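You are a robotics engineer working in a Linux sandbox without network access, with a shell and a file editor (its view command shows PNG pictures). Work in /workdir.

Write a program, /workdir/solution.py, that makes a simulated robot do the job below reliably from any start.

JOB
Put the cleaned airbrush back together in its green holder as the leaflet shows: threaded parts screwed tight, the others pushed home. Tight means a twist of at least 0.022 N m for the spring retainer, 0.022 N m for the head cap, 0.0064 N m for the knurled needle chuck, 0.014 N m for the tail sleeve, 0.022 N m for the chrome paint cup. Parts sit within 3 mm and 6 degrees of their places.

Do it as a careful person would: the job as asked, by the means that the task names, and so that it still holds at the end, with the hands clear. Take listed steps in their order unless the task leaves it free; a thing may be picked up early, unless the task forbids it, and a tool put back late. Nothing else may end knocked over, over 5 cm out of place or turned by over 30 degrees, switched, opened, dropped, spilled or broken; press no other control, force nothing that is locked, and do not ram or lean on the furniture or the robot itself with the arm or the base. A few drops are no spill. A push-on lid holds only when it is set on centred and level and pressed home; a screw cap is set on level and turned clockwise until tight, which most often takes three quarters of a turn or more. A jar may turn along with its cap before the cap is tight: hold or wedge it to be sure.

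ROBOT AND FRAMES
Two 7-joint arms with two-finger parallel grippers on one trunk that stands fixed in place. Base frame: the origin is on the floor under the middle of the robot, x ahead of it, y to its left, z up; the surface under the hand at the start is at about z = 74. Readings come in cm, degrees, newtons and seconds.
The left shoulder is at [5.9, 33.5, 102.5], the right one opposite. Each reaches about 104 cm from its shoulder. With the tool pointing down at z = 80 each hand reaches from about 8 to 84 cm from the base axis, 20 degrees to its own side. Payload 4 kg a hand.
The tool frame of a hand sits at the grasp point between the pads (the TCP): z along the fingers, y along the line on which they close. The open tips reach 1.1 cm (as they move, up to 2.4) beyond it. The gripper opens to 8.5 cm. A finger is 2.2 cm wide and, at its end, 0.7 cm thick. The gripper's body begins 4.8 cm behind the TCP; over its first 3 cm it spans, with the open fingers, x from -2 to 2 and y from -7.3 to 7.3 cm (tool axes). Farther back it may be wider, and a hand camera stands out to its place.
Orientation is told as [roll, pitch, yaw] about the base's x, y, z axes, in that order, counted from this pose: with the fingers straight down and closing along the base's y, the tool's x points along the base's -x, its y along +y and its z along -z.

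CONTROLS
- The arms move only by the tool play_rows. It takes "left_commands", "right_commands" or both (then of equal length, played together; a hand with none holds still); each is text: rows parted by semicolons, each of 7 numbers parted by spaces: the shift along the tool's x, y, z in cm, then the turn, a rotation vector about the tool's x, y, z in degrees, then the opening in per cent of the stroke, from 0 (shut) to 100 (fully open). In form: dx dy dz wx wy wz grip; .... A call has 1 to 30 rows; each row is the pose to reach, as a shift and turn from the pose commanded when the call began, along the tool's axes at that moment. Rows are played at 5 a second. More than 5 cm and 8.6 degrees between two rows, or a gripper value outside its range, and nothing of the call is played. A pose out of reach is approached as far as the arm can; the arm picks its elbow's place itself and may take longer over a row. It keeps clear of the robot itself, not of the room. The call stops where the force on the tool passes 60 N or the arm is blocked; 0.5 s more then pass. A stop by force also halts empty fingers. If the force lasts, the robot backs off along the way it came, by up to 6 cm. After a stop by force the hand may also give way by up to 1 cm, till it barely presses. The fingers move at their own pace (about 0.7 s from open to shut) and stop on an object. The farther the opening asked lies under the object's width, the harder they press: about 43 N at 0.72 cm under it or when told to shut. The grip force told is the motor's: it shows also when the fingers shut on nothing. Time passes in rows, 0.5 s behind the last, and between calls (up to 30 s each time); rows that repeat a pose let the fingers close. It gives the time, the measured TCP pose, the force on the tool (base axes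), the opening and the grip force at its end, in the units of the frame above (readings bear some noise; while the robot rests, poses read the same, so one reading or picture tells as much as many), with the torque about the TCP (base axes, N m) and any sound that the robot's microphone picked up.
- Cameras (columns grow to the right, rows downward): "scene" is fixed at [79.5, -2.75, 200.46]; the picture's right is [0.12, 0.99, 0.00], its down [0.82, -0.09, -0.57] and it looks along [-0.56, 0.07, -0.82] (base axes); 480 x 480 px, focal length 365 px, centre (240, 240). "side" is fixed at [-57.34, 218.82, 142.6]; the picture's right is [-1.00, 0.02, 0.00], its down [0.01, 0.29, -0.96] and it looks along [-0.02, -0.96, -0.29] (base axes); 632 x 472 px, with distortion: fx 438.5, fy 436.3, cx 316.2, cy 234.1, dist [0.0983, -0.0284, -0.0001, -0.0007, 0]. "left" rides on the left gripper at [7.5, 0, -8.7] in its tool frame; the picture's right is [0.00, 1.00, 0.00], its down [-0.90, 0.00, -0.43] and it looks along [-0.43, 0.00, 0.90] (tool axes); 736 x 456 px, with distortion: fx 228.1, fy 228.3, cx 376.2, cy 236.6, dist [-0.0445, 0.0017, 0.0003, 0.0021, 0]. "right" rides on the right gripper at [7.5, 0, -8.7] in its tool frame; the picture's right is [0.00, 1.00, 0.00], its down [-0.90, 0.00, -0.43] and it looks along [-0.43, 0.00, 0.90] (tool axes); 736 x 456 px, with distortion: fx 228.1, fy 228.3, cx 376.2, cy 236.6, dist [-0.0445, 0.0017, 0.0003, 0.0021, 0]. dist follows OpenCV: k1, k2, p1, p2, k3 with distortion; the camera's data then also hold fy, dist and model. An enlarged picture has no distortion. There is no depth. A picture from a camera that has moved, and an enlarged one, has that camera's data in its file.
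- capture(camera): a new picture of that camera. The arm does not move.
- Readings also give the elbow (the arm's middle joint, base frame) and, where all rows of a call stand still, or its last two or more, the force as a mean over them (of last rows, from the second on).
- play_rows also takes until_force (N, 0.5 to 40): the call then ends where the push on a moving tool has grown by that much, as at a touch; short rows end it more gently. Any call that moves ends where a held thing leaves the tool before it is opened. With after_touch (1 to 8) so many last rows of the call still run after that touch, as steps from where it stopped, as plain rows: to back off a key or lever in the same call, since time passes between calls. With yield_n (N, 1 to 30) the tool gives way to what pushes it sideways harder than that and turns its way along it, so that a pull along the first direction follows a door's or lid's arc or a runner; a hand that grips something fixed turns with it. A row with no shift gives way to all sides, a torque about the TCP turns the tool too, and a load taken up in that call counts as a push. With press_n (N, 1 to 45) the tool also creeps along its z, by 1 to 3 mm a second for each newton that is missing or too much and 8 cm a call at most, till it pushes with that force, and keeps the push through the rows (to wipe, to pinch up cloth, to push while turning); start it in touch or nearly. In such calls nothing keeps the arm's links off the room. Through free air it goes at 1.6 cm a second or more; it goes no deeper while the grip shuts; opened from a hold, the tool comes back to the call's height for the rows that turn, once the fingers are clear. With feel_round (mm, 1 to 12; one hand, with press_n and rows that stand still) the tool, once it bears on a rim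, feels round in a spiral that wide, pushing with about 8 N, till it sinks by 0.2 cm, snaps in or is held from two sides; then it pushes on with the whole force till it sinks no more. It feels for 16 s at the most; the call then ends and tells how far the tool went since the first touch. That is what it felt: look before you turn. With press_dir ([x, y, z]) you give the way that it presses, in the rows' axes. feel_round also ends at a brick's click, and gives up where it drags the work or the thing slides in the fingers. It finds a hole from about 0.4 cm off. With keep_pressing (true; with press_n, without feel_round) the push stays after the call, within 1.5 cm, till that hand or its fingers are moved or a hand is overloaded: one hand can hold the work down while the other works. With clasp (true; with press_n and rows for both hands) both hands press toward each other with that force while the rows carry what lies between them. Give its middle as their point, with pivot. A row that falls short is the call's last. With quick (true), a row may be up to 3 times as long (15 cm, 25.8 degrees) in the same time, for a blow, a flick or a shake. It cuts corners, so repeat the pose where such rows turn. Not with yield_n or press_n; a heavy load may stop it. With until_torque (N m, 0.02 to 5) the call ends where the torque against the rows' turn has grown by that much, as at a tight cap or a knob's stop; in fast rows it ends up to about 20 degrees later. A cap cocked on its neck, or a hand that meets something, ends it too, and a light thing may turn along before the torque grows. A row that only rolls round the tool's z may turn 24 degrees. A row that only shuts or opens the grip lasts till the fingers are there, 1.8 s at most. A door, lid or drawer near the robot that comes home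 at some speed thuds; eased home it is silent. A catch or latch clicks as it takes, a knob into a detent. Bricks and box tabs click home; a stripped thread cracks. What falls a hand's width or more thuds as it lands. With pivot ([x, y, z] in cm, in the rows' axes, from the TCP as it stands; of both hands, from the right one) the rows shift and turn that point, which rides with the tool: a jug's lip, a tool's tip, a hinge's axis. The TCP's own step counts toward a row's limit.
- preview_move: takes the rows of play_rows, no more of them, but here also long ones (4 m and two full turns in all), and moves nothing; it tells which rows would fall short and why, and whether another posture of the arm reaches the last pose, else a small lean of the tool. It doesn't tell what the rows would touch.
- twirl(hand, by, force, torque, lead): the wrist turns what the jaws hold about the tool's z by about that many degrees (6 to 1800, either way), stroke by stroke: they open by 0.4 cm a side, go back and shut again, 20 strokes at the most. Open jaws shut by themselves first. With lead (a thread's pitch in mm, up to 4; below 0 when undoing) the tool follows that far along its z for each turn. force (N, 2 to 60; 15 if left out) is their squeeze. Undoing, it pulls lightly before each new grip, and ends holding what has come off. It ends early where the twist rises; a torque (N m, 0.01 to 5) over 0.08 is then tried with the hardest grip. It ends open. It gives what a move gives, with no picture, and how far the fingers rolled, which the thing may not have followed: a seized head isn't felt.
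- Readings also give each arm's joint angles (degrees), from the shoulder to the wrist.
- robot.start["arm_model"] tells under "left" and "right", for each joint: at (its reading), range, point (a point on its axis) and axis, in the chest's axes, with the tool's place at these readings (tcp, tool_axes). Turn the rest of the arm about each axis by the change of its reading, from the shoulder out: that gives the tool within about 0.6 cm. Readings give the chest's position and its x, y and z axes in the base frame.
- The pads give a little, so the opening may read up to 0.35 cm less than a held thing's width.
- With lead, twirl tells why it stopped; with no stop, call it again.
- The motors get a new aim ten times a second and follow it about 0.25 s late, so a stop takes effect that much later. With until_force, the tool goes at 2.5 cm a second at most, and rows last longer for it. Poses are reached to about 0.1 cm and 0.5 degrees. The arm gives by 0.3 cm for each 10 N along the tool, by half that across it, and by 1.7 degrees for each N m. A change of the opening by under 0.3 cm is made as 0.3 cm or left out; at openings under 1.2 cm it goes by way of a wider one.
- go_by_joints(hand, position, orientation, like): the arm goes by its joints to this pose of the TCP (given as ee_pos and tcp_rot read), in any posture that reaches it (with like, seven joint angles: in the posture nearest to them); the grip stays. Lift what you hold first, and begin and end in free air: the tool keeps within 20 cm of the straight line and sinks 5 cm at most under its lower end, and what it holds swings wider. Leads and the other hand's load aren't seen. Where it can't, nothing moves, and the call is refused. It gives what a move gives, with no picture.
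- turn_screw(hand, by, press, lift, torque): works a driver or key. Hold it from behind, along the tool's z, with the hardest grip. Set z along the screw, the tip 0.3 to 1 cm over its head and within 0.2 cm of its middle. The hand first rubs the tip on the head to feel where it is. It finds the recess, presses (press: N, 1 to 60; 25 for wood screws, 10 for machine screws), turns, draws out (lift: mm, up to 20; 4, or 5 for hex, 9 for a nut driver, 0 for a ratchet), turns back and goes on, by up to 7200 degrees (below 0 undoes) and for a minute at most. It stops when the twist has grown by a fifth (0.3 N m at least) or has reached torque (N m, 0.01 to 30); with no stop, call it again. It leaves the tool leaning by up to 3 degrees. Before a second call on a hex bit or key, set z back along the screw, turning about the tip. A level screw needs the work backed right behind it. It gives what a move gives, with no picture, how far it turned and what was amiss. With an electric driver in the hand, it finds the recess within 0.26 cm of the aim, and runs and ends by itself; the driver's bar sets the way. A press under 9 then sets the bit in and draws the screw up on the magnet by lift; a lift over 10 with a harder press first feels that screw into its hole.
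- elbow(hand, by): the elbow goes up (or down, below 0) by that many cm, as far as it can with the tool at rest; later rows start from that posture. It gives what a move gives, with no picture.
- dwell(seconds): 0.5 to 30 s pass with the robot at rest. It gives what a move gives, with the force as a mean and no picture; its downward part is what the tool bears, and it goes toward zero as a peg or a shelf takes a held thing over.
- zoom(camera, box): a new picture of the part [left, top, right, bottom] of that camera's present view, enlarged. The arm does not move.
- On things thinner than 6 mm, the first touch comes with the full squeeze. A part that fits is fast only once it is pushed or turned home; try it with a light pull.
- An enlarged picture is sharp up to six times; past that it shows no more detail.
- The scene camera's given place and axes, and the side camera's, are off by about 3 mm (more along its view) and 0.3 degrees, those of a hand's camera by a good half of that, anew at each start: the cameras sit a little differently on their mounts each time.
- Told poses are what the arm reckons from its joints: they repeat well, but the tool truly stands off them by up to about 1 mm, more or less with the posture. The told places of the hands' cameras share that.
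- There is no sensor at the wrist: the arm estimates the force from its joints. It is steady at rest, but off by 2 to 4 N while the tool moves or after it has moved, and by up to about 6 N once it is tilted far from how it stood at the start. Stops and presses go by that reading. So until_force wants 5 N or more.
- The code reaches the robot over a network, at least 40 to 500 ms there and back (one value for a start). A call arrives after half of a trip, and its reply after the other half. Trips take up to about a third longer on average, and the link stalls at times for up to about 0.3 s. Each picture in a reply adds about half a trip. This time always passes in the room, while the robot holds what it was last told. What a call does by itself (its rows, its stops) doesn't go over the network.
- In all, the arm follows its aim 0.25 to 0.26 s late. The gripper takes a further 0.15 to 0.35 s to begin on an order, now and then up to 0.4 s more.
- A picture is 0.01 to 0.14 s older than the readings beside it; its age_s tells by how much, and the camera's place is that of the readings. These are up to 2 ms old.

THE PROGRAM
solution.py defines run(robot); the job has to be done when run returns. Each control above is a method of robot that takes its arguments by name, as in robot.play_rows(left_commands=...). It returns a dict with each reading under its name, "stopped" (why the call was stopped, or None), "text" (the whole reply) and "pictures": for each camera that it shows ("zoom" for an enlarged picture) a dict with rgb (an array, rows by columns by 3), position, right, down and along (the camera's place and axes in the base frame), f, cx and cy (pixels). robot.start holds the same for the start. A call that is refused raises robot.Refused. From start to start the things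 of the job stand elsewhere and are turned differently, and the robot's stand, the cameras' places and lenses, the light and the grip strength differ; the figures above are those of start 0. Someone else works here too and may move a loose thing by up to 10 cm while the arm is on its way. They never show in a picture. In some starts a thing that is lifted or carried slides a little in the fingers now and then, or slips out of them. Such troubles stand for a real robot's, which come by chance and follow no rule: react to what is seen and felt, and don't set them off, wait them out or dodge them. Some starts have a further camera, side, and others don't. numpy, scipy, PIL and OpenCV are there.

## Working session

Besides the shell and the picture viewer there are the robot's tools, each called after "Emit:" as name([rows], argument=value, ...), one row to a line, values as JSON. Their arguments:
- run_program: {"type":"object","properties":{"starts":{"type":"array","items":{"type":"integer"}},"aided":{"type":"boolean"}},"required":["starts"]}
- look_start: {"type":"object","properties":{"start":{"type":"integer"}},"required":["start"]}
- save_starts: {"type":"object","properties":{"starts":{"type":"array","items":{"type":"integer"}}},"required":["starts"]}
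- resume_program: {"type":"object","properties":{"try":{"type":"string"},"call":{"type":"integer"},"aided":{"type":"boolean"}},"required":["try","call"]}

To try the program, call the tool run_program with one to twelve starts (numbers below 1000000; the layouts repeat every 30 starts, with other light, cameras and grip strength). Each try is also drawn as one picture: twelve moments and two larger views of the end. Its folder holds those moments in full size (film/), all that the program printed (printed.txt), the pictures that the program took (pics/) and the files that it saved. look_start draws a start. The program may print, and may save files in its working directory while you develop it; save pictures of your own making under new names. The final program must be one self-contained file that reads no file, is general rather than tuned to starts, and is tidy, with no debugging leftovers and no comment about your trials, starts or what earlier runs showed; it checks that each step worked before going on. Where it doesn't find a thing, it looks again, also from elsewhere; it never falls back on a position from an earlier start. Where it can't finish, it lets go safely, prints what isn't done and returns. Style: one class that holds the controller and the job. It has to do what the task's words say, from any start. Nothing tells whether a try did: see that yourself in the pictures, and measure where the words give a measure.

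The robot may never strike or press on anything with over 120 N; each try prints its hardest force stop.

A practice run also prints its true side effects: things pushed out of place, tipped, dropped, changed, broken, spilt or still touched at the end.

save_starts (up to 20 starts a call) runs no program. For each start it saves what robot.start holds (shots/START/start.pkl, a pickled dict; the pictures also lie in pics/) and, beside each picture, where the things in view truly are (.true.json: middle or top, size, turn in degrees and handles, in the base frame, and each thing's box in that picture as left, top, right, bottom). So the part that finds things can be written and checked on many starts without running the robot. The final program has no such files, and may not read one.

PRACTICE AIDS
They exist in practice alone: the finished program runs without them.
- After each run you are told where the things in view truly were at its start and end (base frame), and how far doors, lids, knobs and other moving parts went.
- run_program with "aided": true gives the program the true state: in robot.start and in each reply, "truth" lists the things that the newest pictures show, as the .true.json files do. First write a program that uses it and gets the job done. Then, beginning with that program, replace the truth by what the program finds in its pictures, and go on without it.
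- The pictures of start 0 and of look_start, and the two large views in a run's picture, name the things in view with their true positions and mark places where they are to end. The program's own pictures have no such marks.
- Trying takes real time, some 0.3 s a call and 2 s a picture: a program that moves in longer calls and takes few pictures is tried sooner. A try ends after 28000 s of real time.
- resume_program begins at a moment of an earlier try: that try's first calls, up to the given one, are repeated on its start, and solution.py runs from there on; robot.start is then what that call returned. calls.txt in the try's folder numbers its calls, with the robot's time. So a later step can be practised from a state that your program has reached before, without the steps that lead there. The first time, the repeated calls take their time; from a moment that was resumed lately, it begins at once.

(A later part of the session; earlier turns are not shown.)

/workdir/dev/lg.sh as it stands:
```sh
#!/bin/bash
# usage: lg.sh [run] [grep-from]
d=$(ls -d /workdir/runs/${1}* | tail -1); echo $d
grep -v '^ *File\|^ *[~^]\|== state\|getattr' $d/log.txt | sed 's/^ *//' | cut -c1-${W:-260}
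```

Emit:
run_program(starts=[5,16,13,1,18,3,0,10,4,12], aided=true)

```text
start 5: the program ran to its end; ended at 2230 s after 1028 calls; force stops 0; side effects: none; picture: runs/054_start5/film.png
truly, at the start (base frame, cm): airbrush holder middle [54.7, -6.9, 78.5], turned -68.0 degrees; bare airbrush barrel middle [42.7, -6.8, 75.5], turned 0.0 degrees; trigger button middle [42.5, -18.0, 77.1], turned -90.0 degrees; needle tube middle [49.5, -18.0, 77.1], turned -90.0 degrees; spring retainer middle [42.5, -25.0, 76.9], turned -90.0 degrees; head cap middle [54.0, 5.0, 77.2], turned -90.0 degrees; long needle middle [49.5, -31.9, 80.8], turned -90.0 degrees; knurled needle chuck middle [49.5, -25.0, 77.1], turned -90.0 degrees; tail sleeve middle [56.5, -25.0, 77.7], turned -90.0 degrees; chrome paint cup middle [59.6, 6.7, 76.0], turned -111.0 degrees; paint cup lid middle [46.7, 14.0, 76.0], turned -154.0 degrees; airbrush board middle [52.0, -6.5, 76.7], turned -90.0 degrees; airbrush leaflet middle [79.6, -0.9, 87.3], turned -96.0 degrees
truly, at the end (base frame, cm): airbrush holder middle [40.4, 2.0, 78.5], turned -94.0 degrees; bare airbrush barrel middle [40.4, 2.5, 80.6], turned 96.0 degrees; return spring middle [38.9, -8.8, 75.3], turned 69.0 degrees; trigger button middle [39.4, -18.8, 75.4], turned 89.0 degrees; needle tube middle [40.2, -8.7, 75.2], turned 177.0 degrees; spring retainer middle [54.4, -6.9, 75.7], turned -89.0 degrees; brass nozzle middle [46.2, 4.3, 77.3], turned -89.0 degrees; head cap middle [54.2, 4.5, 77.2], turned -89.0 degrees; long needle middle [39.9, -0.6, 81.7], turned 169.0 degrees; knurled needle chuck middle [57.4, -7.2, 75.3], turned -105.0 degrees; tail sleeve middle [60.2, -3.8, 77.7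], turned -90.0 degrees; chrome paint cup middle [59.7, 6.2, 76.1], turned -120.0 degrees; paint cup lid middle [56.8, 19.7, 75.8], turned -172.0 degrees; airbrush board middle [52.4, -7.1, 76.7], turned -89.0 degrees; airbrush leaflet middle [79.6, -0.9, 87.3], turned -96.0 degrees
Trouble: the tube has left the fingers.
Trouble: no hand can move the tube.
Trouble: no hand can move the tube.
Trouble: no hand can move the tube.
Trouble: a camera doesn't show the airbrush clearly.
Trouble: a camera doesn't show the airbrush clearly.
Trouble: the spring has left the fingers.
Trouble: no hand can move the spring.
Trouble: a camera doesn't show the airbrush clearly.
Trouble: a camera doesn't show the airbrush clearly.
Trouble: a camera doesn't show the airbrush clearly.
Trouble: a camera doesn't show the airbrush clearly.
Trouble: the fingers meet 0.00 cm on the needle, not 0.14.
Trouble: the needle is not where it was.
Trouble: the needle is not where it was.
Trouble: no hand can move the needle.
Trouble: the seat of the chuck doesn't show.
Trouble: the seat of the chuck doesn't show.
Trouble: the seat of the chuck doesn't show.
Trouble: the fingers meet 1.29 cm on the chuck, not 0.88.
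Trouble: the seat of the tail doesn't show.
Trouble: the seat of the tail doesn't show.
Trouble: the seat of the tail doesn't show.
Trouble: the seat of the tail doesn't show.
done []

start 16: the program ran to its end; ended at 1730 s after 829 calls; force stops 0; side effects: none; picture: runs/054_start16/film.png
truly, at the start (base frame, cm): airbrush holder middle [42.8, -8.8, 78.5], turned 132.0 degrees; bare airbrush barrel middle [31.0, -10.2, 75.5], turned -3.0 degrees; return spring middle [44.2, -22.0, 77.0], turned -93.0 degrees; trigger button middle [30.2, -21.4, 77.1], turned -93.0 degrees; needle tube middle [37.2, -21.7, 77.1], turned -93.0 degrees; spring retainer middle [29.9, -28.4, 76.9], turned -93.0 degrees; brass nozzle middle [34.8, 1.4, 77.3], turned -93.0 degrees; head cap middle [42.8, 1.1, 77.2], turned -93.0 degrees; long needle middle [36.5, -35.6, 80.8], turned -93.0 degrees; knurled needle chuck middle [36.9, -28.7, 77.1], turned -93.0 degrees; tail sleeve middle [43.9, -29.0, 77.7], turned -93.0 degrees; chrome paint cup middle [49.9, -18.3, 76.0], turned 134.0 degrees; paint cup lid middle [51.1, 12.4, 75.8], turned -57.0 degrees; airbrush board middle [40.2, -10.3, 76.7], turned -93.0 degrees; airbrush leaflet middle [71.2, -15.4, 87.3], turned -80.0 degrees
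truly, at the end (base frame, cm): airbrush holder middle [29.2, -0.7, 78.5], turned -95.0 degrees; bare airbrush barrel middle [29.2, -0.2, 80.6], turned -157.0 degrees; return spring middle [29.0, -2.4, 82.0], turned 174.0 degrees; trigger button middle [43.9, -16.1, 75.4], turned -57.0 degrees; needle tube middle [28.9, -3.3, 82.1], turned 174.0 degrees; spring retainer middle [28.9, -3.9, 82.1], turned 174.0 degrees; brass nozzle middle [35.2, 1.5, 77.3], turned -92.0 degrees; head cap middle [43.2, 1.2, 77.2], turned -92.0 degrees; long needle middle [37.8, -35.6, 80.8], turned -92.0 degrees; knurled needle chuck middle [42.9, -10.2, 75.5], turned -139.0 degrees; tail sleeve middle [42.9, -10.2, 77.7], turned -121.0 degrees; chrome paint cup middle [46.4, 17.1, 76.1], turned 134.0 degrees; paint cup lid middle [51.3, 12.7, 75.8], turned -56.0 degrees; airbrush board middle [40.9, -10.2, 76.7], turned -92.0 degrees; airbrush leaflet middle [71.2, -15.4, 87.3], turned -80.0 degrees
Trouble: the fingers meet 0.00 cm on the needle, not 0.14.
Trouble: the needle is not where it was.
Trouble: no hand can move the needle.
Trouble: no hand can move the needle.
Trouble: a camera doesn't show the airbrush clearly.
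Trouble: a camera doesn't show the airbrush clearly.
Trouble: a camera doesn't show the airbrush clearly.
Trouble: a camera doesn't show the airbrush clearly.
Trouble: a camera doesn't show the airbrush clearly.
Trouble: a camera doesn't show the airbrush clearly.
Trouble: a camera doesn't show the airbrush clearly.
Trouble: a camera doesn't show the airbrush clearly.
done ['tube', 'spring', 'retainer']

start 13: the program ran to its end; ended at 1483 s after 687 calls; force stops 0; side effects: ab body is still touched; ab needle is still touched; picture: runs/054_start13/film.png
truly, at the start (base frame, cm): airbrush holder middle [42.4, 4.4, 78.5], turned -89.0 degrees; bare airbrush barrel middle [32.1, 3.9, 75.5], turned 1.0 degrees; return spring middle [46.0, -7.1, 77.0], turned -89.0 degrees; trigger button middle [32.0, -7.3, 77.1], turned -89.0 degrees; needle tube middle [39.0, -7.2, 77.1], turned -89.0 degrees; spring retainer middle [32.2, -14.3, 76.9], turned -89.0 degrees; brass nozzle middle [35.2, 15.7, 77.3], turned -89.0 degrees; head cap middle [43.2, 15.9, 77.2], turned -89.0 degrees; long needle middle [39.2, -21.1, 80.8], turned -89.0 degrees; knurled needle chuck middle [39.2, -14.2, 77.1], turned -89.0 degrees; tail sleeve middle [46.2, -14.1, 77.7], turned -89.0 degrees; chrome paint cup middle [48.3, 22.2, 76.0], turned 26.0 degrees; paint cup lid middle [29.1, 19.1, 75.8], turned -178.0 degrees; airbrush board middle [41.4, 4.3, 76.7], turned -89.0 degrees; airbrush leaflet middle [69.8, 4.5, 87.3], turned -93.0 degrees
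truly, at the end (base frame, cm): airbrush holder middle [29.6, 12.3, 78.5], turned -92.0 degrees; bare airbrush barrel middle [29.7, 12.8, 80.6], turned -17.0 degrees; return spring middle [29.6, 10.7, 82.0], turned 177.0 degrees; trigger button middle [35.4, -4.5, 75.4], turned -79.0 degrees; needle tube middle [29.5, 9.7, 82.1], turned 3.0 degrees; spring retainer middle [29.5, 9.1, 82.1], turned 177.0 degrees; head cap middle [43.6, 15.9, 77.2], turned -88.0 degrees; long needle middle [29.1, 10.4, 82.6], turned 179.0 degrees; knurled needle chuck middle [40.1, -14.2, 77.1], turned -88.0 degrees; tail sleeve middle [47.1, -14.0, 77.7], turned -88.0 degrees; chrome paint cup middle [48.6, 22.3, 76.1], turned 27.0 degrees; paint cup lid middle [45.9, 31.5, 75.8], turned -154.0 degrees; airbrush board middle [41.9, 4.3, 76.7], turned -88.0 degrees; airbrush leaflet middle [69.8, 4.5, 87.3], turned -93.0 degrees
Trouble: a camera doesn't show the airbrush clearly.
Trouble: the fingers meet 0.47 cm on the nozzle, not 0.74.
Trouble: the fingers meet 0.47 cm on the nozzle, not 0.74.
Trouble: the fingers meet 0.47 cm on the nozzle, not 0.74.
Trouble: the fingers meet 0.00 cm on the needle, not 0.14.
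n.py", line 452, in play
    reply = self.call("play_rows", **{hand + "_commands": text}, **options)
  File "solution.py", line 1716, in call
    if time.time() - s.t0 > LIMIT: raise SystemError('time is up')
                                   ^^^^^^^^^^^^^^^^^^^^^^^^^^^^^^^
SystemError: time is up

start 1: the program ran to its end; ended at 1565 s after 728 calls; force stops 0; side effects: ab body is still touched; ab chuck is still touched; picture: runs/054_start1/film.png
truly, at the start (base frame, cm): airbrush holder middle [41.8, 2.0, 78.5], turned -165.0 degrees; bare airbrush barrel middle [30.7, 3.5, 75.5], turned -1.0 degrees; return spring middle [44.2, -8.1, 77.0], turned -91.0 degrees; trigger button middle [30.2, -7.7, 77.1], turned -91.0 degrees; needle tube middle [37.2, -7.9, 77.1], turned -91.0 degrees; spring retainer middle [30.0, -14.7, 76.9], turned -91.0 degrees; brass nozzle middle [34.3, 15.2, 77.3], turned -91.0 degrees; head cap middle [42.3, 15.0, 77.2], turned -91.0 degrees; long needle middle [36.8, -21.8, 80.8], turned -91.0 degrees; knurled needle chuck middle [37.0, -14.9, 77.1], turned -91.0 degrees; tail sleeve middle [44.0, -15.1, 77.7], turned -91.0 degrees; chrome paint cup middle [37.7, 16.9, 76.0], turned -126.0 degrees; paint cup lid middle [27.6, 16.8, 75.8], turned -146.0 degrees; airbrush board middle [40.0, 3.5, 76.7], turned -91.0 degrees; airbrush leaflet middle [71.9, 2.7, 87.3], turned -85.0 degrees
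truly, at the end (base frame, cm): airbrush holder middle [28.8, 13.2, 78.5], turned -95.0 degrees; bare airbrush barrel middle [28.8, 13.7, 80.6], turned -7.0 degrees; return spring middle [28.7, 11.5, 82.0], turned 175.0 degrees; trigger button middle [27.9, -10.0, 75.4], turned -76.0 degrees; needle tube middle [28.6, 10.6, 82.1], turned -4.0 degrees; spring retainer middle [28.5, 10.0, 82.1], turned 175.0 degrees; head cap middle [42.8, 15.4, 77.2], turned -90.0 degrees; long needle middle [12.3, 15.0, 4.7], turned 16.0 degrees; knurled needle chuck middle [36.8, -4.4, 99.4], turned -130.0 degrees; tail sleeve middle [45.1, -14.6, 77.7], turned -90.0 degrees; chrome paint cup middle [45.5, 30.7, 76.1], turned -126.0 degrees; paint cup lid middle [40.9, 35.0, 75.8], turned -145.0 degrees; airbrush board middle [40.7, 3.9, 76.7], turned -90.0 degrees; airbrush leaflet middle [71.9, 2.7, 87.3], turned -85.0 degrees
Trouble: a camera doesn't show the airbrush clearly.
Trouble: the fingers meet 0.00 cm on the needle, not 0.14.
Trouble: no hand can move the needle.
Trouble: the needle is not where it was.
Trouble: a camera doesn't show the airbrush clearly.
place.tolist(), orientation=angles.tolist(),
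                      like=[float(q) for q in posture])
  File "solution.py", line 1716, in call
    if time.time() - s.t0 > LIMIT: raise SystemError('time is up')
                                   ^^^^^^^^^^^^^^^^^^^^^^^^^^^^^^^
SystemError: time is up

start 18: the program ran to its end; ended at 1216 s after 666 calls; force stops 0; side effects: none; picture: runs/054_start18/film.png
truly, at the start (base frame, cm): airbrush holder middle [59.4, 1.1, 78.5], turned -77.0 degrees; bare airbrush barrel middle [47.6, 0.3, 75.5], turned 0.0 degrees; return spring middle [61.4, -11.0, 77.0], turned -90.0 degrees; trigger button middle [47.4, -10.9, 77.1], turned -90.0 degrees; needle tube middle [54.4, -10.9, 77.1], turned -90.0 degrees; spring retainer middle [47.3, -17.9, 76.9], turned -90.0 degrees; brass nozzle middle [50.9, 12.1, 77.3], turned -90.0 degrees; head cap middle [58.9, 12.0, 77.2], turned -90.0 degrees; long needle middle [54.3, -24.9, 80.8], turned -90.0 degrees; knurled needle chuck middle [54.3, -17.9, 77.1], turned -90.0 degrees; tail sleeve middle [61.3, -18.0, 77.7], turned -90.0 degrees; chrome paint cup middle [64.4, 21.3, 76.0], turned -170.0 degrees; paint cup lid middle [53.6, 18.4, 75.8], turned -17.0 degrees; airbrush board middle [56.9, 0.6, 76.7], turned -90.0 degrees; airbrush leaflet middle [85.0, 2.8, 87.3], turned -94.0 degrees
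truly, at the end (base frame, cm): airbrush holder middle [45.1, 9.9, 78.5], turned -93.0 degrees; bare airbrush barrel middle [45.1, 10.3, 80.6], turned 94.0 degrees; return spring middle [56.5, -7.7, 75.3], turned 33.0 degrees; trigger button middle [47.3, -9.3, 77.1], turned -102.0 degrees; needle tube middle [54.3, -9.9, 77.1], turned -90.0 degrees; spring retainer middle [47.3, -16.3, 76.9], turned -90.0 degrees; brass nozzle middle [46.2, 14.7, 76.8], turned -63.0 degrees; head cap middle [58.6, 10.7, 75.5], turned 77.0 degrees; long needle middle [54.1, -23.3, 80.8], turned -91.0 degrees; knurled needle chuck middle [54.3, -16.3, 77.1], turned -91.0 degrees; tail sleeve middle [60.7, -12.0, 75.5], turned 168.0 degrees; chrome paint cup middle [56.4, 32.9, 76.1], turned -2.0 degrees; paint cup lid middle [62.0, 32.1, 75.9], turned 0.0 degrees; airbrush board middle [56.8, 2.2, 76.7], turned -90.0 degrees; airbrush leaflet middle [85.0, 2.8, 87.3], turned -94.0 degrees; orange t-shirt middle [82.3, -55.2, 77.6], its own corners (two of the hem, then the upper outer ends) [[82.8, -63.1, 74.5], [81.9, -55.9, 74.5], [92.1, -50.2, 74.5], [74.6, -60.6, 74.5]], the middle of its top edge [84.6, -46.8, 74.9], 21% lying open
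Trouble: the fingers meet 0.00 cm on the nozzle, not 0.74.
Trouble: no hand can move the nozzle.
Trouble: the nozzle is not where it was.
Trouble: the nozzle is not where it was.
Trouble: the cap is not where it was.
Trouble: no hand can move the cap.
Trouble: the cap is not where it was.
Trouble: the cap is not where it was.
Trouble: the cup is not where it was.
Trouble: the cup had to be moved first.
Trouble: the cup is not where it was.
Trouble: the cup is not where it was.
Trouble: no hand can move the cup.
Trouble: the lid is not where it was.
Trouble: the lid is not where it was.
Trouble: the lid is not where it was.
done []

start 3: the program ran to its end; ended at 1462 s after 591 calls; force stops 0; side effects: none; picture: runs/054_start3/film.png
truly, at the start (base frame, cm): airbrush holder middle [46.3, 8.5, 78.5], turned 168.0 degrees; bare airbrush barrel middle [32.7, 8.2, 75.5], turned 0.0 degrees; return spring middle [46.5, -3.0, 77.0], turned -90.0 degrees; trigger button middle [32.5, -3.0, 77.1], turned -90.0 degrees; needle tube middle [39.5, -3.0, 77.1], turned -90.0 degrees; spring retainer middle [32.5, -10.0, 76.9], turned -90.0 degrees; head cap middle [44.0, 20.0, 77.2], turned -90.0 degrees; long needle middle [39.4, -16.9, 80.8], turned -90.0 degrees; knurled needle chuck middle [39.5, -10.0, 77.1], turned -90.0 degrees; tail sleeve middle [46.5, -10.0, 77.7], turned -90.0 degrees; chrome paint cup middle [29.6, 1.4, 76.0], turned 19.0 degrees; paint cup lid middle [25.8, 16.4, 75.4], turned -92.0 degrees; airbrush board middle [42.0, 8.5, 76.7], turned -90.0 degrees; airbrush leaflet middle [70.4, 7.6, 87.3], turned -90.0 degrees
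truly, at the end (base frame, cm): airbrush holder middle [30.2, 17.5, 78.5], turned -94.0 degrees; bare airbrush barrel middle [30.3, 18.0, 80.6], turned 90.0 degrees; return spring middle [46.5, -3.0, 77.0], turned -90.0 degrees; trigger button middle [32.5, -3.0, 77.1], turned -90.0 degrees; needle tube middle [39.5, -3.0, 77.1], turned -90.0 degrees; spring retainer middle [32.5, -10.0, 76.9], turned -90.0 degrees; head cap middle [30.5, 22.6, 82.0], turned 177.0 degrees; long needle middle [39.5, -17.0, 80.8], turned -90.0 degrees; knurled needle chuck middle [39.5, -10.0, 77.1], turned -90.0 degrees; tail sleeve middle [46.5, -10.0, 77.7], turned -90.0 degrees; chrome paint cup middle [46.9, 35.5, 76.0], turned -1.0 degrees; paint cup lid middle [51.8, 6.1, 75.8], turned -78.0 degrees; airbrush board middle [42.0, 8.5, 76.7], turned -90.0 degrees; airbrush leaflet middle [70.4, 7.6, 87.3], turned -90.0 degrees; orange t-shirt middle [67.3, -45.2, 77.6], its own corners (two of the hem, then the upper outer ends) [[67.7, -53.1, 74.5], [66.9, -45.9, 74.5], [77.1, -40.3, 74.5], [59.6, -50.7, 74.5]], the middle of its top edge [69.5, -36.8, 74.9], 21% lying open; shirt basket middle [68.2, -45.5, 77.5], turned 0.0 degrees
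Trouble: the hands can't pass the cup.
Trouble: the hands can't pass the cup.
Trouble: the hands can't pass the cup.
Trouble: the hands can't pass the cup.
Trouble: no hand can move the cup.
Trouble: the lid has left the fingers.
Trouble: a camera doesn't show the airbrush clearly.
Trouble: the lid is not where it was.
done ['nozzle', 'cap']

start 0: the program ran to its end; ended at 1573 s after 794 calls; force stops 0; side effects: none; picture: runs/054_start0/film.png
truly, at the start (base frame, cm): airbrush holder middle [44.7, -6.0, 78.5], turned -172.0 degrees; bare airbrush barrel middle [32.7, -6.8, 75.5], turned 0.0 degrees; return spring middle [46.5, -18.0, 77.0], turned -90.0 degrees; trigger button middle [32.5, -18.0, 77.1], turned -90.0 degrees; needle tube middle [39.5, -18.0, 77.1], turned -90.0 degrees; spring retainer middle [32.5, -25.0, 76.9], turned -90.0 degrees; brass nozzle middle [36.0, 5.0, 77.3], turned -90.0 degrees; head cap middle [44.0, 5.0, 77.2], turned -90.0 degrees; long needle middle [39.5, -31.9, 80.8], turned -90.0 degrees; knurled needle chuck middle [39.5, -25.0, 77.1], turned -90.0 degrees; tail sleeve middle [46.5, -25.0, 77.7], turned -90.0 degrees; chrome paint cup middle [27.1, -8.5, 75.4], turned -174.0 degrees; paint cup lid middle [30.4, 20.1, 75.8], turned -154.0 degrees; airbrush leaflet middle [69.0, -12.2, 87.3], turned -87.0 degrees; orange t-shirt middle [67.3, -60.2, 77.6], its own corners (two of the hem, then the upper outer ends) [[67.8, -68.1, 74.5], [66.9, -60.9, 74.5], [77.1, -55.2, 74.5], [59.6, -65.7, 74.5]], the middle of its top edge [69.6, -51.8, 74.9], 21% lying open; shirt basket middle [68.2, -60.5, 77.5], turned 0.0 degrees
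truly, at the end (base frame, cm): airbrush holder middle [30.2, 2.2, 78.5], turned -93.0 degrees; bare airbrush barrel middle [30.3, 2.7, 80.6], turned 91.0 degrees; return spring middle [46.5, -18.1, 77.0], turned -90.0 degrees; trigger button middle [32.5, -18.1, 77.1], turned -90.0 degrees; needle tube middle [39.5, -18.1, 77.1], turned -90.0 degrees; spring retainer middle [32.5, -25.1, 76.9], turned -90.0 degrees; head cap middle [30.4, 7.4, 82.0], turned 179.0 degrees; long needle middle [39.5, -32.0, 80.8], turned -90.0 degrees; knurled needle chuck middle [39.5, -25.1, 77.1], turned -90.0 degrees; tail sleeve middle [46.5, -25.1, 77.7], turned -90.0 degrees; chrome paint cup middle [47.0, 20.5, 76.0], turned 0.0 degrees; paint cup lid middle [44.0, -6.6, 75.8], turned -157.0 degrees; airbrush board middle [42.0, -6.6, 76.7], turned -90.0 degrees; airbrush leaflet middle [69.0, -12.2, 87.3], turned -87.0 degrees; orange t-shirt middle [67.3, -60.2, 77.6], its own corners (two of the hem, then the upper outer ends) [[67.8, -68.1, 74.5], [66.9, -60.9, 74.5], [77.1, -55.2, 74.5], [59.6, -65.7, 74.5]], the middle of its top edge [69.6, -51.8, 74.9], 21% lying open; shirt basket middle [68.2, -60.5, 77.5], turned 0.0 degrees
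Trouble: no hand can move the cup.
Trouble: the barrel doesn't go into the holder.
Trouble: the fingers meet 0.00 cm on the nozzle, not 0.74.
Trouble: the cup is not where it was.
Trouble: the hands can't pass the cup.
Trouble: the hands can't pass the cup.
Trouble: the hands can't pass the cup.
Trouble: no hand can move the cup.
Trouble: a camera doesn't show the airbrush clearly.
Trouble: a camera doesn't show the airbrush clearly.
Trouble: a camera doesn't show the airbrush clearly.
done ['nozzle', 'cap']

start 10: the program ran to its end; ended at 1428 s after 724 calls; force stops 0; side effects: none; picture: runs/054_start10/film.png
truly, at the start (base frame, cm): airbrush holder middle [45.8, -3.1, 78.5], turned 93.0 degrees; bare airbrush barrel middle [32.7, -1.8, 75.5], turned 0.0 degrees; return spring middle [46.5, -13.0, 77.0], turned -90.0 degrees; trigger button middle [32.5, -13.0, 77.1], turned -90.0 degrees; needle tube middle [39.5, -13.0, 77.1], turned -90.0 degrees; spring retainer middle [32.5, -20.0, 76.9], turned -90.0 degrees; brass nozzle middle [36.0, 10.0, 77.3], turned -90.0 degrees; head cap middle [44.0, 10.0, 77.2], turned -90.0 degrees; long needle middle [39.5, -26.9, 80.8], turned -90.0 degrees; knurled needle chuck middle [39.5, -20.0, 77.1], turned -90.0 degrees; tail sleeve middle [46.5, -20.0, 77.7], turned -90.0 degrees; chrome paint cup middle [37.7, 23.9, 76.0], turned 126.0 degrees; paint cup lid middle [24.1, 12.6, 74.9], turned 173.0 degrees; airbrush leaflet middle [69.9, -3.7, 87.3], turned -98.0 degrees; airbrush board middle [42.0, -1.5, 76.7], turned -90.0 degrees
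truly, at the end (base frame, cm): airbrush holder middle [29.9, 7.1, 78.5], turned -94.0 degrees; bare airbrush barrel middle [29.9, 7.6, 80.6], turned 87.0 degrees; return spring middle [46.5, -13.0, 77.0], turned -90.0 degrees; trigger button middle [32.5, -13.0, 77.1], turned -90.0 degrees; needle tube middle [39.5, -13.0, 77.1], turned -90.0 degrees; spring retainer middle [32.5, -20.0, 76.9], turned -90.0 degrees; head cap middle [42.1, -1.3, 75.5], turned -96.0 degrees; long needle middle [39.5, -26.9, 80.8], turned -90.0 degrees; knurled needle chuck middle [39.5, -20.0, 77.1], turned -90.0 degrees; tail sleeve middle [46.5, -20.0, 77.7], turned -90.0 degrees; chrome paint cup middle [44.8, -1.4, 76.6], turned -154.0 degrees; paint cup lid middle [51.4, 29.8, 75.8], turned 173.0 degrees; airbrush board middle [42.0, -1.5, 76.7], turned -90.0 degrees; airbrush leaflet middle [69.9, -3.7, 87.3], turned -98.0 degrees; orange t-shirt middle [67.3, -55.2, 77.6], its own corners (two of the hem, then the upper outer ends) [[67.8, -63.1, 74.5], [66.9, -55.9, 74.5], [77.1, -50.2, 74.5], [59.6, -60.7, 74.5]], the middle of its top edge [69.6, -46.8, 74.9], 21% lying open; shirt basket middle [68.2, -55.5, 77.5], turned 0.0 degrees
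Trouble: the right hand can't reach its aim.
While backing off: the right hand can't reach its aim.
Trouble: the left hand can't reach its aim.
Trouble: no hand can move the lid.
Trouble: the fingers meet 0.55 cm on the nozzle, not 0.74.
Trouble: a camera doesn't show the airbrush clearly.
Trouble: a camera doesn't show the airbrush clearly.
Trouble: a camera doesn't show the airbrush clearly.
Trouble: a camera doesn't show the airbrush clearly.
Trouble: the hands can't pass the cup.
Trouble: the hands can't pass the cup.
Trouble: the hands can't pass the cup.
Trouble: the hands can't pass the cup.
Trouble: no hand can move the cup.
Trouble: the fingers meet something at the cup.
Trouble: the fingers meet something at the cup.
Trouble: the cup is not where it was.
done []

start 4: the program ran to its end; ended at 1614 s after 697 calls; force stops 0; side effects: none; picture: runs/054_start4/film.png
truly, at the start (base frame, cm): airbrush holder middle [47.1, -6.1, 78.5], turned 28.0 degrees; bare airbrush barrel middle [32.7, -6.8, 75.5], turned 0.0 degrees; return spring middle [46.5, -18.0, 77.0], turned -90.0 degrees; trigger button middle [32.5, -18.0, 77.1], turned -90.0 degrees; needle tube middle [39.5, -18.0, 77.1], turned -90.0 degrees; spring retainer middle [32.5, -25.0, 76.9], turned -90.0 degrees; brass nozzle middle [36.0, 5.0, 77.3], turned -90.0 degrees; head cap middle [44.0, 5.0, 77.2], turned -90.0 degrees; long needle middle [39.5, -31.9, 80.8], turned -90.0 degrees; knurled needle chuck middle [39.5, -25.0, 77.1], turned -90.0 degrees; tail sleeve middle [46.5, -25.0, 77.7], turned -90.0 degrees; chrome paint cup middle [29.7, 16.6, 76.0], turned 140.0 degrees; paint cup lid middle [25.0, 8.0, 75.0], turned 67.0 degrees; airbrush board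 middle [42.0, -6.5, 76.7], turned -90.0 degrees; airbrush leaflet middle [71.1, -7.5, 87.3], turned -83.0 degrees
truly, at the end (base frame, cm): airbrush holder middle [30.6, 2.9, 78.5], turned -94.0 degrees; bare airbrush barrel middle [30.7, 3.3, 80.6], turned 85.0 degrees; return spring middle [46.6, -17.5, 77.0], turned -90.0 degrees; trigger button middle [32.6, -17.5, 77.1], turned -90.0 degrees; needle tube middle [39.6, -17.5, 77.1], turned -90.0 degrees; spring retainer middle [32.6, -24.5, 76.9], turned -90.0 degrees; head cap middle [31.0, 8.0, 82.0], turned -4.0 degrees; long needle middle [39.6, -31.4, 80.8], turned -90.0 degrees; knurled needle chuck middle [39.6, -24.5, 77.1], turned -90.0 degrees; tail sleeve middle [46.6, -24.5, 77.7], turned -90.0 degrees; chrome paint cup middle [42.9, 25.0, 76.0], turned -159.0 degrees; paint cup lid middle [28.7, -1.3, 77.5], turned 59.0 degrees; airbrush board middle [42.1, -6.0, 76.7], turned -90.0 degrees; airbrush leaflet middle [71.1, -7.5, 87.3], turned -83.0 degrees
Trouble: the fingers meet 0.00 cm on the nozzle, not 0.74.
Trouble: no hand can move the nozzle.
Trouble: the nozzle is not where it was.
Trouble: the nozzle is not where it was.
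Trouble: the hands can't pass the cup.
Trouble: the hands can't pass the cup.
Trouble: the hands can't pass the cup.
Trouble: the hands can't pass the cup.
While backing off: the cup has left the fingers.
Trouble: no hand can move the cup.
Trouble: the lid has left the fingers.
Trouble: the lid isn't on the barrel.
Trouble: no hand can move the lid.
done ['cap']

start 12: the program ran to its end; ended at 1479 s after 710 calls; force stops 0; side effects: ab lid is still touched; picture: runs/054_start12/film.png
truly, at the start (base frame, cm): airbrush holder middle [55.8, -5.3, 78.5], turned -131.0 degrees; bare airbrush barrel middle [42.7, -6.8, 75.5], turned 0.0 degrees; return spring middle [56.5, -18.0, 77.0], turned -90.0 degrees; trigger button middle [42.5, -18.0, 77.1], turned -90.0 degrees; needle tube middle [49.5, -18.0, 77.1], turned -90.0 degrees; spring retainer middle [42.5, -25.0, 76.9], turned -90.0 degrees; brass nozzle middle [46.0, 5.0, 77.3], turned -90.0 degrees; head cap middle [54.0, 5.0, 77.2], turned -90.0 degrees; long needle middle [49.5, -31.9, 80.8], turned -90.0 degrees; knurled needle chuck middle [49.5, -25.0, 77.1], turned -90.0 degrees; tail sleeve middle [56.5, -25.0, 77.7], turned -90.0 degrees; chrome paint cup middle [39.3, -17.9, 76.0], turned -36.0 degrees; paint cup lid middle [38.5, 3.2, 75.8], turned 173.0 degrees; airbrush board middle [52.0, -6.5, 76.7], turned -90.0 degrees; airbrush leaflet middle [80.5, -2.8, 87.3], turned -82.0 degrees
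truly, at the end (base frame, cm): airbrush holder middle [40.2, 2.0, 78.5], turned -94.0 degrees; bare airbrush barrel middle [40.2, 2.5, 80.6], turned 89.0 degrees; return spring middle [56.5, -18.1, 77.0], turned -90.0 degrees; trigger button middle [42.5, -18.1, 77.1], turned -90.0 degrees; needle tube middle [49.5, -18.1, 77.1], turned -90.0 degrees; spring retainer middle [42.5, -25.1, 76.9], turned -90.0 degrees; head cap middle [40.5, 7.2, 82.0], turned 177.0 degrees; long needle middle [49.5, -32.0, 80.8], turned -90.0 degrees; knurled needle chuck middle [49.5, -25.1, 77.1], turned -90.0 degrees; tail sleeve middle [56.5, -25.1, 77.7], turned -90.0 degrees; chrome paint cup middle [56.9, 20.3, 76.0], turned -3.0 degrees; paint cup lid middle [3.4, 9.3, 15.2], turned -62.0 degrees; airbrush board middle [52.0, -6.6, 76.7], turned -90.0 degrees; airbrush leaflet middle [80.5, -2.8, 87.3], turned -82.0 degrees
Trouble: the hands can't pass the cup.
Trouble: the hands can't pass the cup.
Trouble: the hands can't pass the cup.
Trouble: the hands can't pass the cup.
Trouble: no hand can move the cup.
Trouble: a camera doesn't show the airbrush clearly.
Trouble: a camera doesn't show the airbrush clearly.
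Trouble: the lid isn't on the barrel.
done ['nozzle', 'cap']
```

```bash
cd /workdir; for s in 3 12 1 0 18 4; do echo "-- $s"; W=125 dev/lg.sh 054_start$s | awk '/enter left nozzle/{f=1} /set_up/{if(f)exit} f' | grep -v 'agreeing\|creep\|measure_short\| [lr] \[\|slide_in\|squeeze\|recover' | sed 's/-> //; s/ dF//; s/push /p/; s/short /s/; s/w 0.6[0-9]//' | head -24; done
```

```text
-- 3
#208 enter left nozzle
#219 p5.2 s0.43 [30.69 24.87 82.  ] [0.7 5.2 0.3] w 0.72
#220 p2.1 s0.32 [30.68 24.76 82.04] [-0.6  2.2 -0.1] 
#220 push_home left nozzle 15
#223 p9.8 s0.20 [30.67 24.64 82.06] [-0.3  9.8  1.4] 
#226 p12.8 s-0.05 [30.67 24.39 82.07] [ 2.  12.7  4.2] 
#227 >> heard: snap
#232 s0.01 [30.56 22.52 82.07] t90.0 h86.0 true [30.5, 22.4, 82.1] y-4 t92 barrel [30.21 17.57 82.07] true [30.2, 17.
-- 12
#220 enter left nozzle
#230 p5.9 s0.64 [40.74 10.01 82.04] [0.9 5.8 0.8] w 0.72
#232 p9.5 s0.60 [40.72  9.97 82.04] [-0.2  9.6  2.8] w 0.72
#233 p7.5 s0.58 [40.72  9.95 82.04] [-0.2  7.6  1.3] w 0.72
#235 p9.3 s0.55 [40.72  9.92 82.06] [-1.   9.4  2. ] w 0.72
#240 p6.1 s0.56 [40.79  9.93 82.05] [-4.5  6.4  1.4] w 0.72
#243 p8.8 s0.54 [40.79  9.91 82.05] [-2.7  9.   1.6] w 0.72
#246 p9.2 s0.51 [40.81  9.88 82.06] [-2.1  9.3  2.9] w 0.72
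#247 p8.3 s0.49 [40.79  9.86 82.07] [-2.6  8.4  2.6] w 0.72
#251 p5.1 s0.52 [40.77  9.89 82.02] [-2.2  5.2  4.8] w 0.72
#254 p7.9 s0.50 [40.79  9.87 82.  ] [-0.6  7.9  4.3] w 0.72
#255 p7.5 s0.48 [40.77  9.85 82.  ] [-1.8  7.6  4.9] w 0.72
#256 p7.9 s0.47 [40.78  9.84 81.99] [-1.2  8.   4.4] w 0.72
#260 p5.4 s0.56 [40.73  9.93 82.02] [-0.4  5.5  4. ] w 0.72
#263 p8.7 s0.52 [40.7   9.89 81.98] [-0.6  8.7  6.1] w 0.72
#264 p10.5 s0.47 [40.72  9.84 81.98] [-2.2 10.6  4.2] w 0.72
#265 p9.6 s0.44 [40.72  9.81 81.99] [-1.2  9.7  2.6] w 0.72
#266 p8.2 s0.43 [40.73  9.8  81.99] [-1.6  8.3  2.9] w 0.72
#270 p6.4 s0.50 [40.68  9.87 81.99] [0.6 6.4 2. ] w 0.72
#272 p8.1 s0.46 [40.66  9.84 82.02] [-0.4  8.1  2.7] w 0.72
#274 p9.1 s0.45 [40.65  9.83 82.03] [0.9 9.1 2.9] w 0.72
#275 p8.6 s0.43 [40.66  9.81 82.01] [0.5 8.6 1.6] w 0.72
#280 p5.4 s0.44 [40.67  9.82 82.04] [ 0.4  5.4 -1.6] w 0.72
#282 p8.1 s0.42 [40.69  9.79 82.07] [-0.4  8.1 -1.9] w 0.72
-- 1
#191 enter left nozzle
#196 p6.2 s0.64 [45.23 17.66 81.81] [ 0.6  6.2 -1.8] w 0.72
#198 p7.5 s0.63 [45.26 17.65 81.78] [1.1 7.5 0.5] w 0.72
#201 p8.5 s0.60 [45.25 17.62 81.79] [-0.5  8.6 -1. ] w 0.72
#202 p8.1 s0.57 [45.28 17.59 81.83] [-1.5  8.2  0.8] w 0.72
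#207 p5.5 s0.59 [45.28 17.61 81.81] [-1.2  5.6  1.1] w 0.72
#210 p8.6 s0.56 [45.28 17.58 81.8 ] [-1.3  8.7  1.8] w 0.72
#211 p7.8 s0.55 [45.31 17.57 81.81] [-1.   7.9  1.8] w 0.72
#214 p9.4 s0.52 [45.31 17.54 81.81] [-2.4  9.6 -0.3] w 0.72
#219 p6.5 s0.54 [45.27 17.56 81.77] [1.1 6.4 1.5] w 0.72
#221 p8.1 s0.53 [45.28 17.55 81.82] [-1.9  8.2  1.1] w 0.72
#223 p8.5 s0.50 [45.29 17.52 81.83] [-0.7  8.6  1.6] w 0.72
#224 p9.8 s0.48 [45.27 17.5  81.83] [0.4 9.8 2. ] w 0.72
#229 p5.6 s0.53 [45.2  17.55 81.75] [0.5 5.6 0.5] w 0.72
#232 p9.5 s0.50 [45.2  17.52 81.76] [0.5 9.5 1.1] w 0.72
#233 p8.4 s0.48 [45.2  17.5  81.77] [1.4 8.4 1.4] w 0.72
#234 p8.4 s0.47 [45.18 17.49 81.78] [2.5 8.3 1.7] w 0.72
#239 p5.9 s0.49 [45.14 17.52 81.82] [0.9 5.9 0.3] w 0.72
#242 p9.4 s0.41 [45.12 17.44 81.8 ] [0.6 9.4 0.6] 
#243 p7.5 s0.29 [45.08 17.32 81.78] [1.8 7.4 0.6] 
#243 push_home left nozzle 15
#245 p9.1 s0.27 [45.09 17.3  81.8 ] [ 1.3  9.1 -0.5] 
#250 p12.2 s-0.17 [45.05 16.86 81.79] [ 1.8 12.1  0.2] 
#251 p9.9 s-0.31 [45.1  16.72 81.8 ] [1.2 9.8 0.7] 
-- 0
#235 enter left nozzle
#240 p7.0 s0.59 [30.64 10.11 82.12] [-0.3  7.   1.1] w 0.71
#243 p9.7 s0.47 [30.59 10.   82.15] [1.1 9.7 2.2] w 0.71
#245 p8.3 s0.42 [30.62  9.94 82.18] [-0.8  8.3  1.9] w 0.71
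#246 p8.3 s0.38 [30.65  9.9  82.19] [0.2 8.3 0.1] w 0.71
#248 p8.2 s0.36 [30.67  9.88 82.17] [0.5 8.2 2.5] w 0.71
#248 push_home left nozzle 15
#249 p10.6 s0.34 [30.67  9.86 82.18] [ 0.2 10.6  3. ] w 0.71
#250 p12.5 s0.28 [30.66  9.8  82.17] [-0.3 12.6  1.8] w 0.71
#252 p17.1 s0.23 [30.64  9.75 82.17] [-1.9 17.2  2.3] w 0.71
#258 s0.00 [30.45  7.52 82.09] t90.0 h86.4 true [31.3, 9.6, 75.2] y-93 t105 barrel [30.14  2.58 82.09] true [30.3, 2.
#258 grip_again left nozzle
-- 18
#191 enter left nozzle
#196 p6.2 s0.64 [45.23 17.66 81.81] [ 0.6  6.2 -1.8] w 0.72
#198 p7.5 s0.63 [45.26 17.65 81.78] [1.1 7.5 0.5] w 0.72
#201 p8.5 s0.60 [45.25 17.62 81.79] [-0.5  8.6 -1. ] w 0.72
#202 p8.1 s0.57 [45.28 17.59 81.83] [-1.5  8.2  0.8] w 0.72
#207 p5.5 s0.59 [45.28 17.61 81.81] [-1.2  5.6  1.1] w 0.72
#210 p8.6 s0.56 [45.28 17.58 81.8 ] [-1.3  8.7  1.8] w 0.72
#211 p7.8 s0.55 [45.31 17.57 81.81] [-1.   7.9  1.8] w 0.72
#214 p9.4 s0.52 [45.31 17.54 81.81] [-2.4  9.6 -0.3] w 0.72
#219 p6.5 s0.54 [45.27 17.56 81.77] [1.1 6.4 1.5] w 0.72
#221 p8.1 s0.53 [45.28 17.55 81.82] [-1.9  8.2  1.1] w 0.72
#223 p8.5 s0.50 [45.29 17.52 81.83] [-0.7  8.6  1.6] w 0.72
#224 p9.8 s0.48 [45.27 17.5  81.83] [0.4 9.8 2. ] w 0.72
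#229 p5.6 s0.53 [45.2  17.55 81.75] [0.5 5.6 0.5] w 0.72
#232 p9.5 s0.50 [45.2  17.52 81.76] [0.5 9.5 1.1] w 0.72
#233 p8.4 s0.48 [45.2  17.5  81.77] [1.4 8.4 1.4] w 0.72
#234 p8.4 s0.47 [45.18 17.49 81.78] [2.5 8.3 1.7] w 0.72
#239 p5.9 s0.49 [45.14 17.52 81.82] [0.9 5.9 0.3] w 0.72
#242 p9.4 s0.41 [45.12 17.44 81.8 ] [0.6 9.4 0.6] 
#243 p7.5 s0.29 [45.08 17.32 81.78] [1.8 7.4 0.6] 
#243 push_home left nozzle 15
#245 p9.1 s0.27 [45.09 17.3  81.8 ] [ 1.3  9.1 -0.5] 
#250 p12.2 s-0.17 [45.05 16.86 81.79] [ 1.8 12.1  0.2] 
#251 p9.9 s-0.31 [45.1  16.72 81.8 ] [1.2 9.8 0.7] 
-- 4
#230 enter left nozzle
#239 p5.2 s0.59 [30.93 10.09 82.21] [-1.6  5.3 -0. ] w 0.7
#241 p8.4 s0.48 [30.9   9.99 82.18] [-2.3  8.6 -1.4] w 0.7
#245 p9.6 s0.37 [30.93  9.87 82.18] [-1.9  9.8  0.4] 
#246 p10.2 s0.32 [30.97  9.82 82.2 ] [-1.9 10.4 -0.2] 
#246 push_home left nozzle 15
#246 p10.2 s0.32 [30.97  9.82 82.2 ] [-1.9 10.4 -0.2] 
#248 p12.5 s0.22 [30.91  9.72 82.21] [-2.8 12.7  2.6] 
#250 p15.6 s0.09 [30.95  9.59 82.15] [-2.  15.8  2. ] 
#256 s0.02 [30.74  7.5  82.08] t90.0 h86.2 true [30.8, 6.4, 76.8] y-122 t105 barrel [30.41  2.54 82.08] true [30.5, 2
#256 grip_again left nozzle
```

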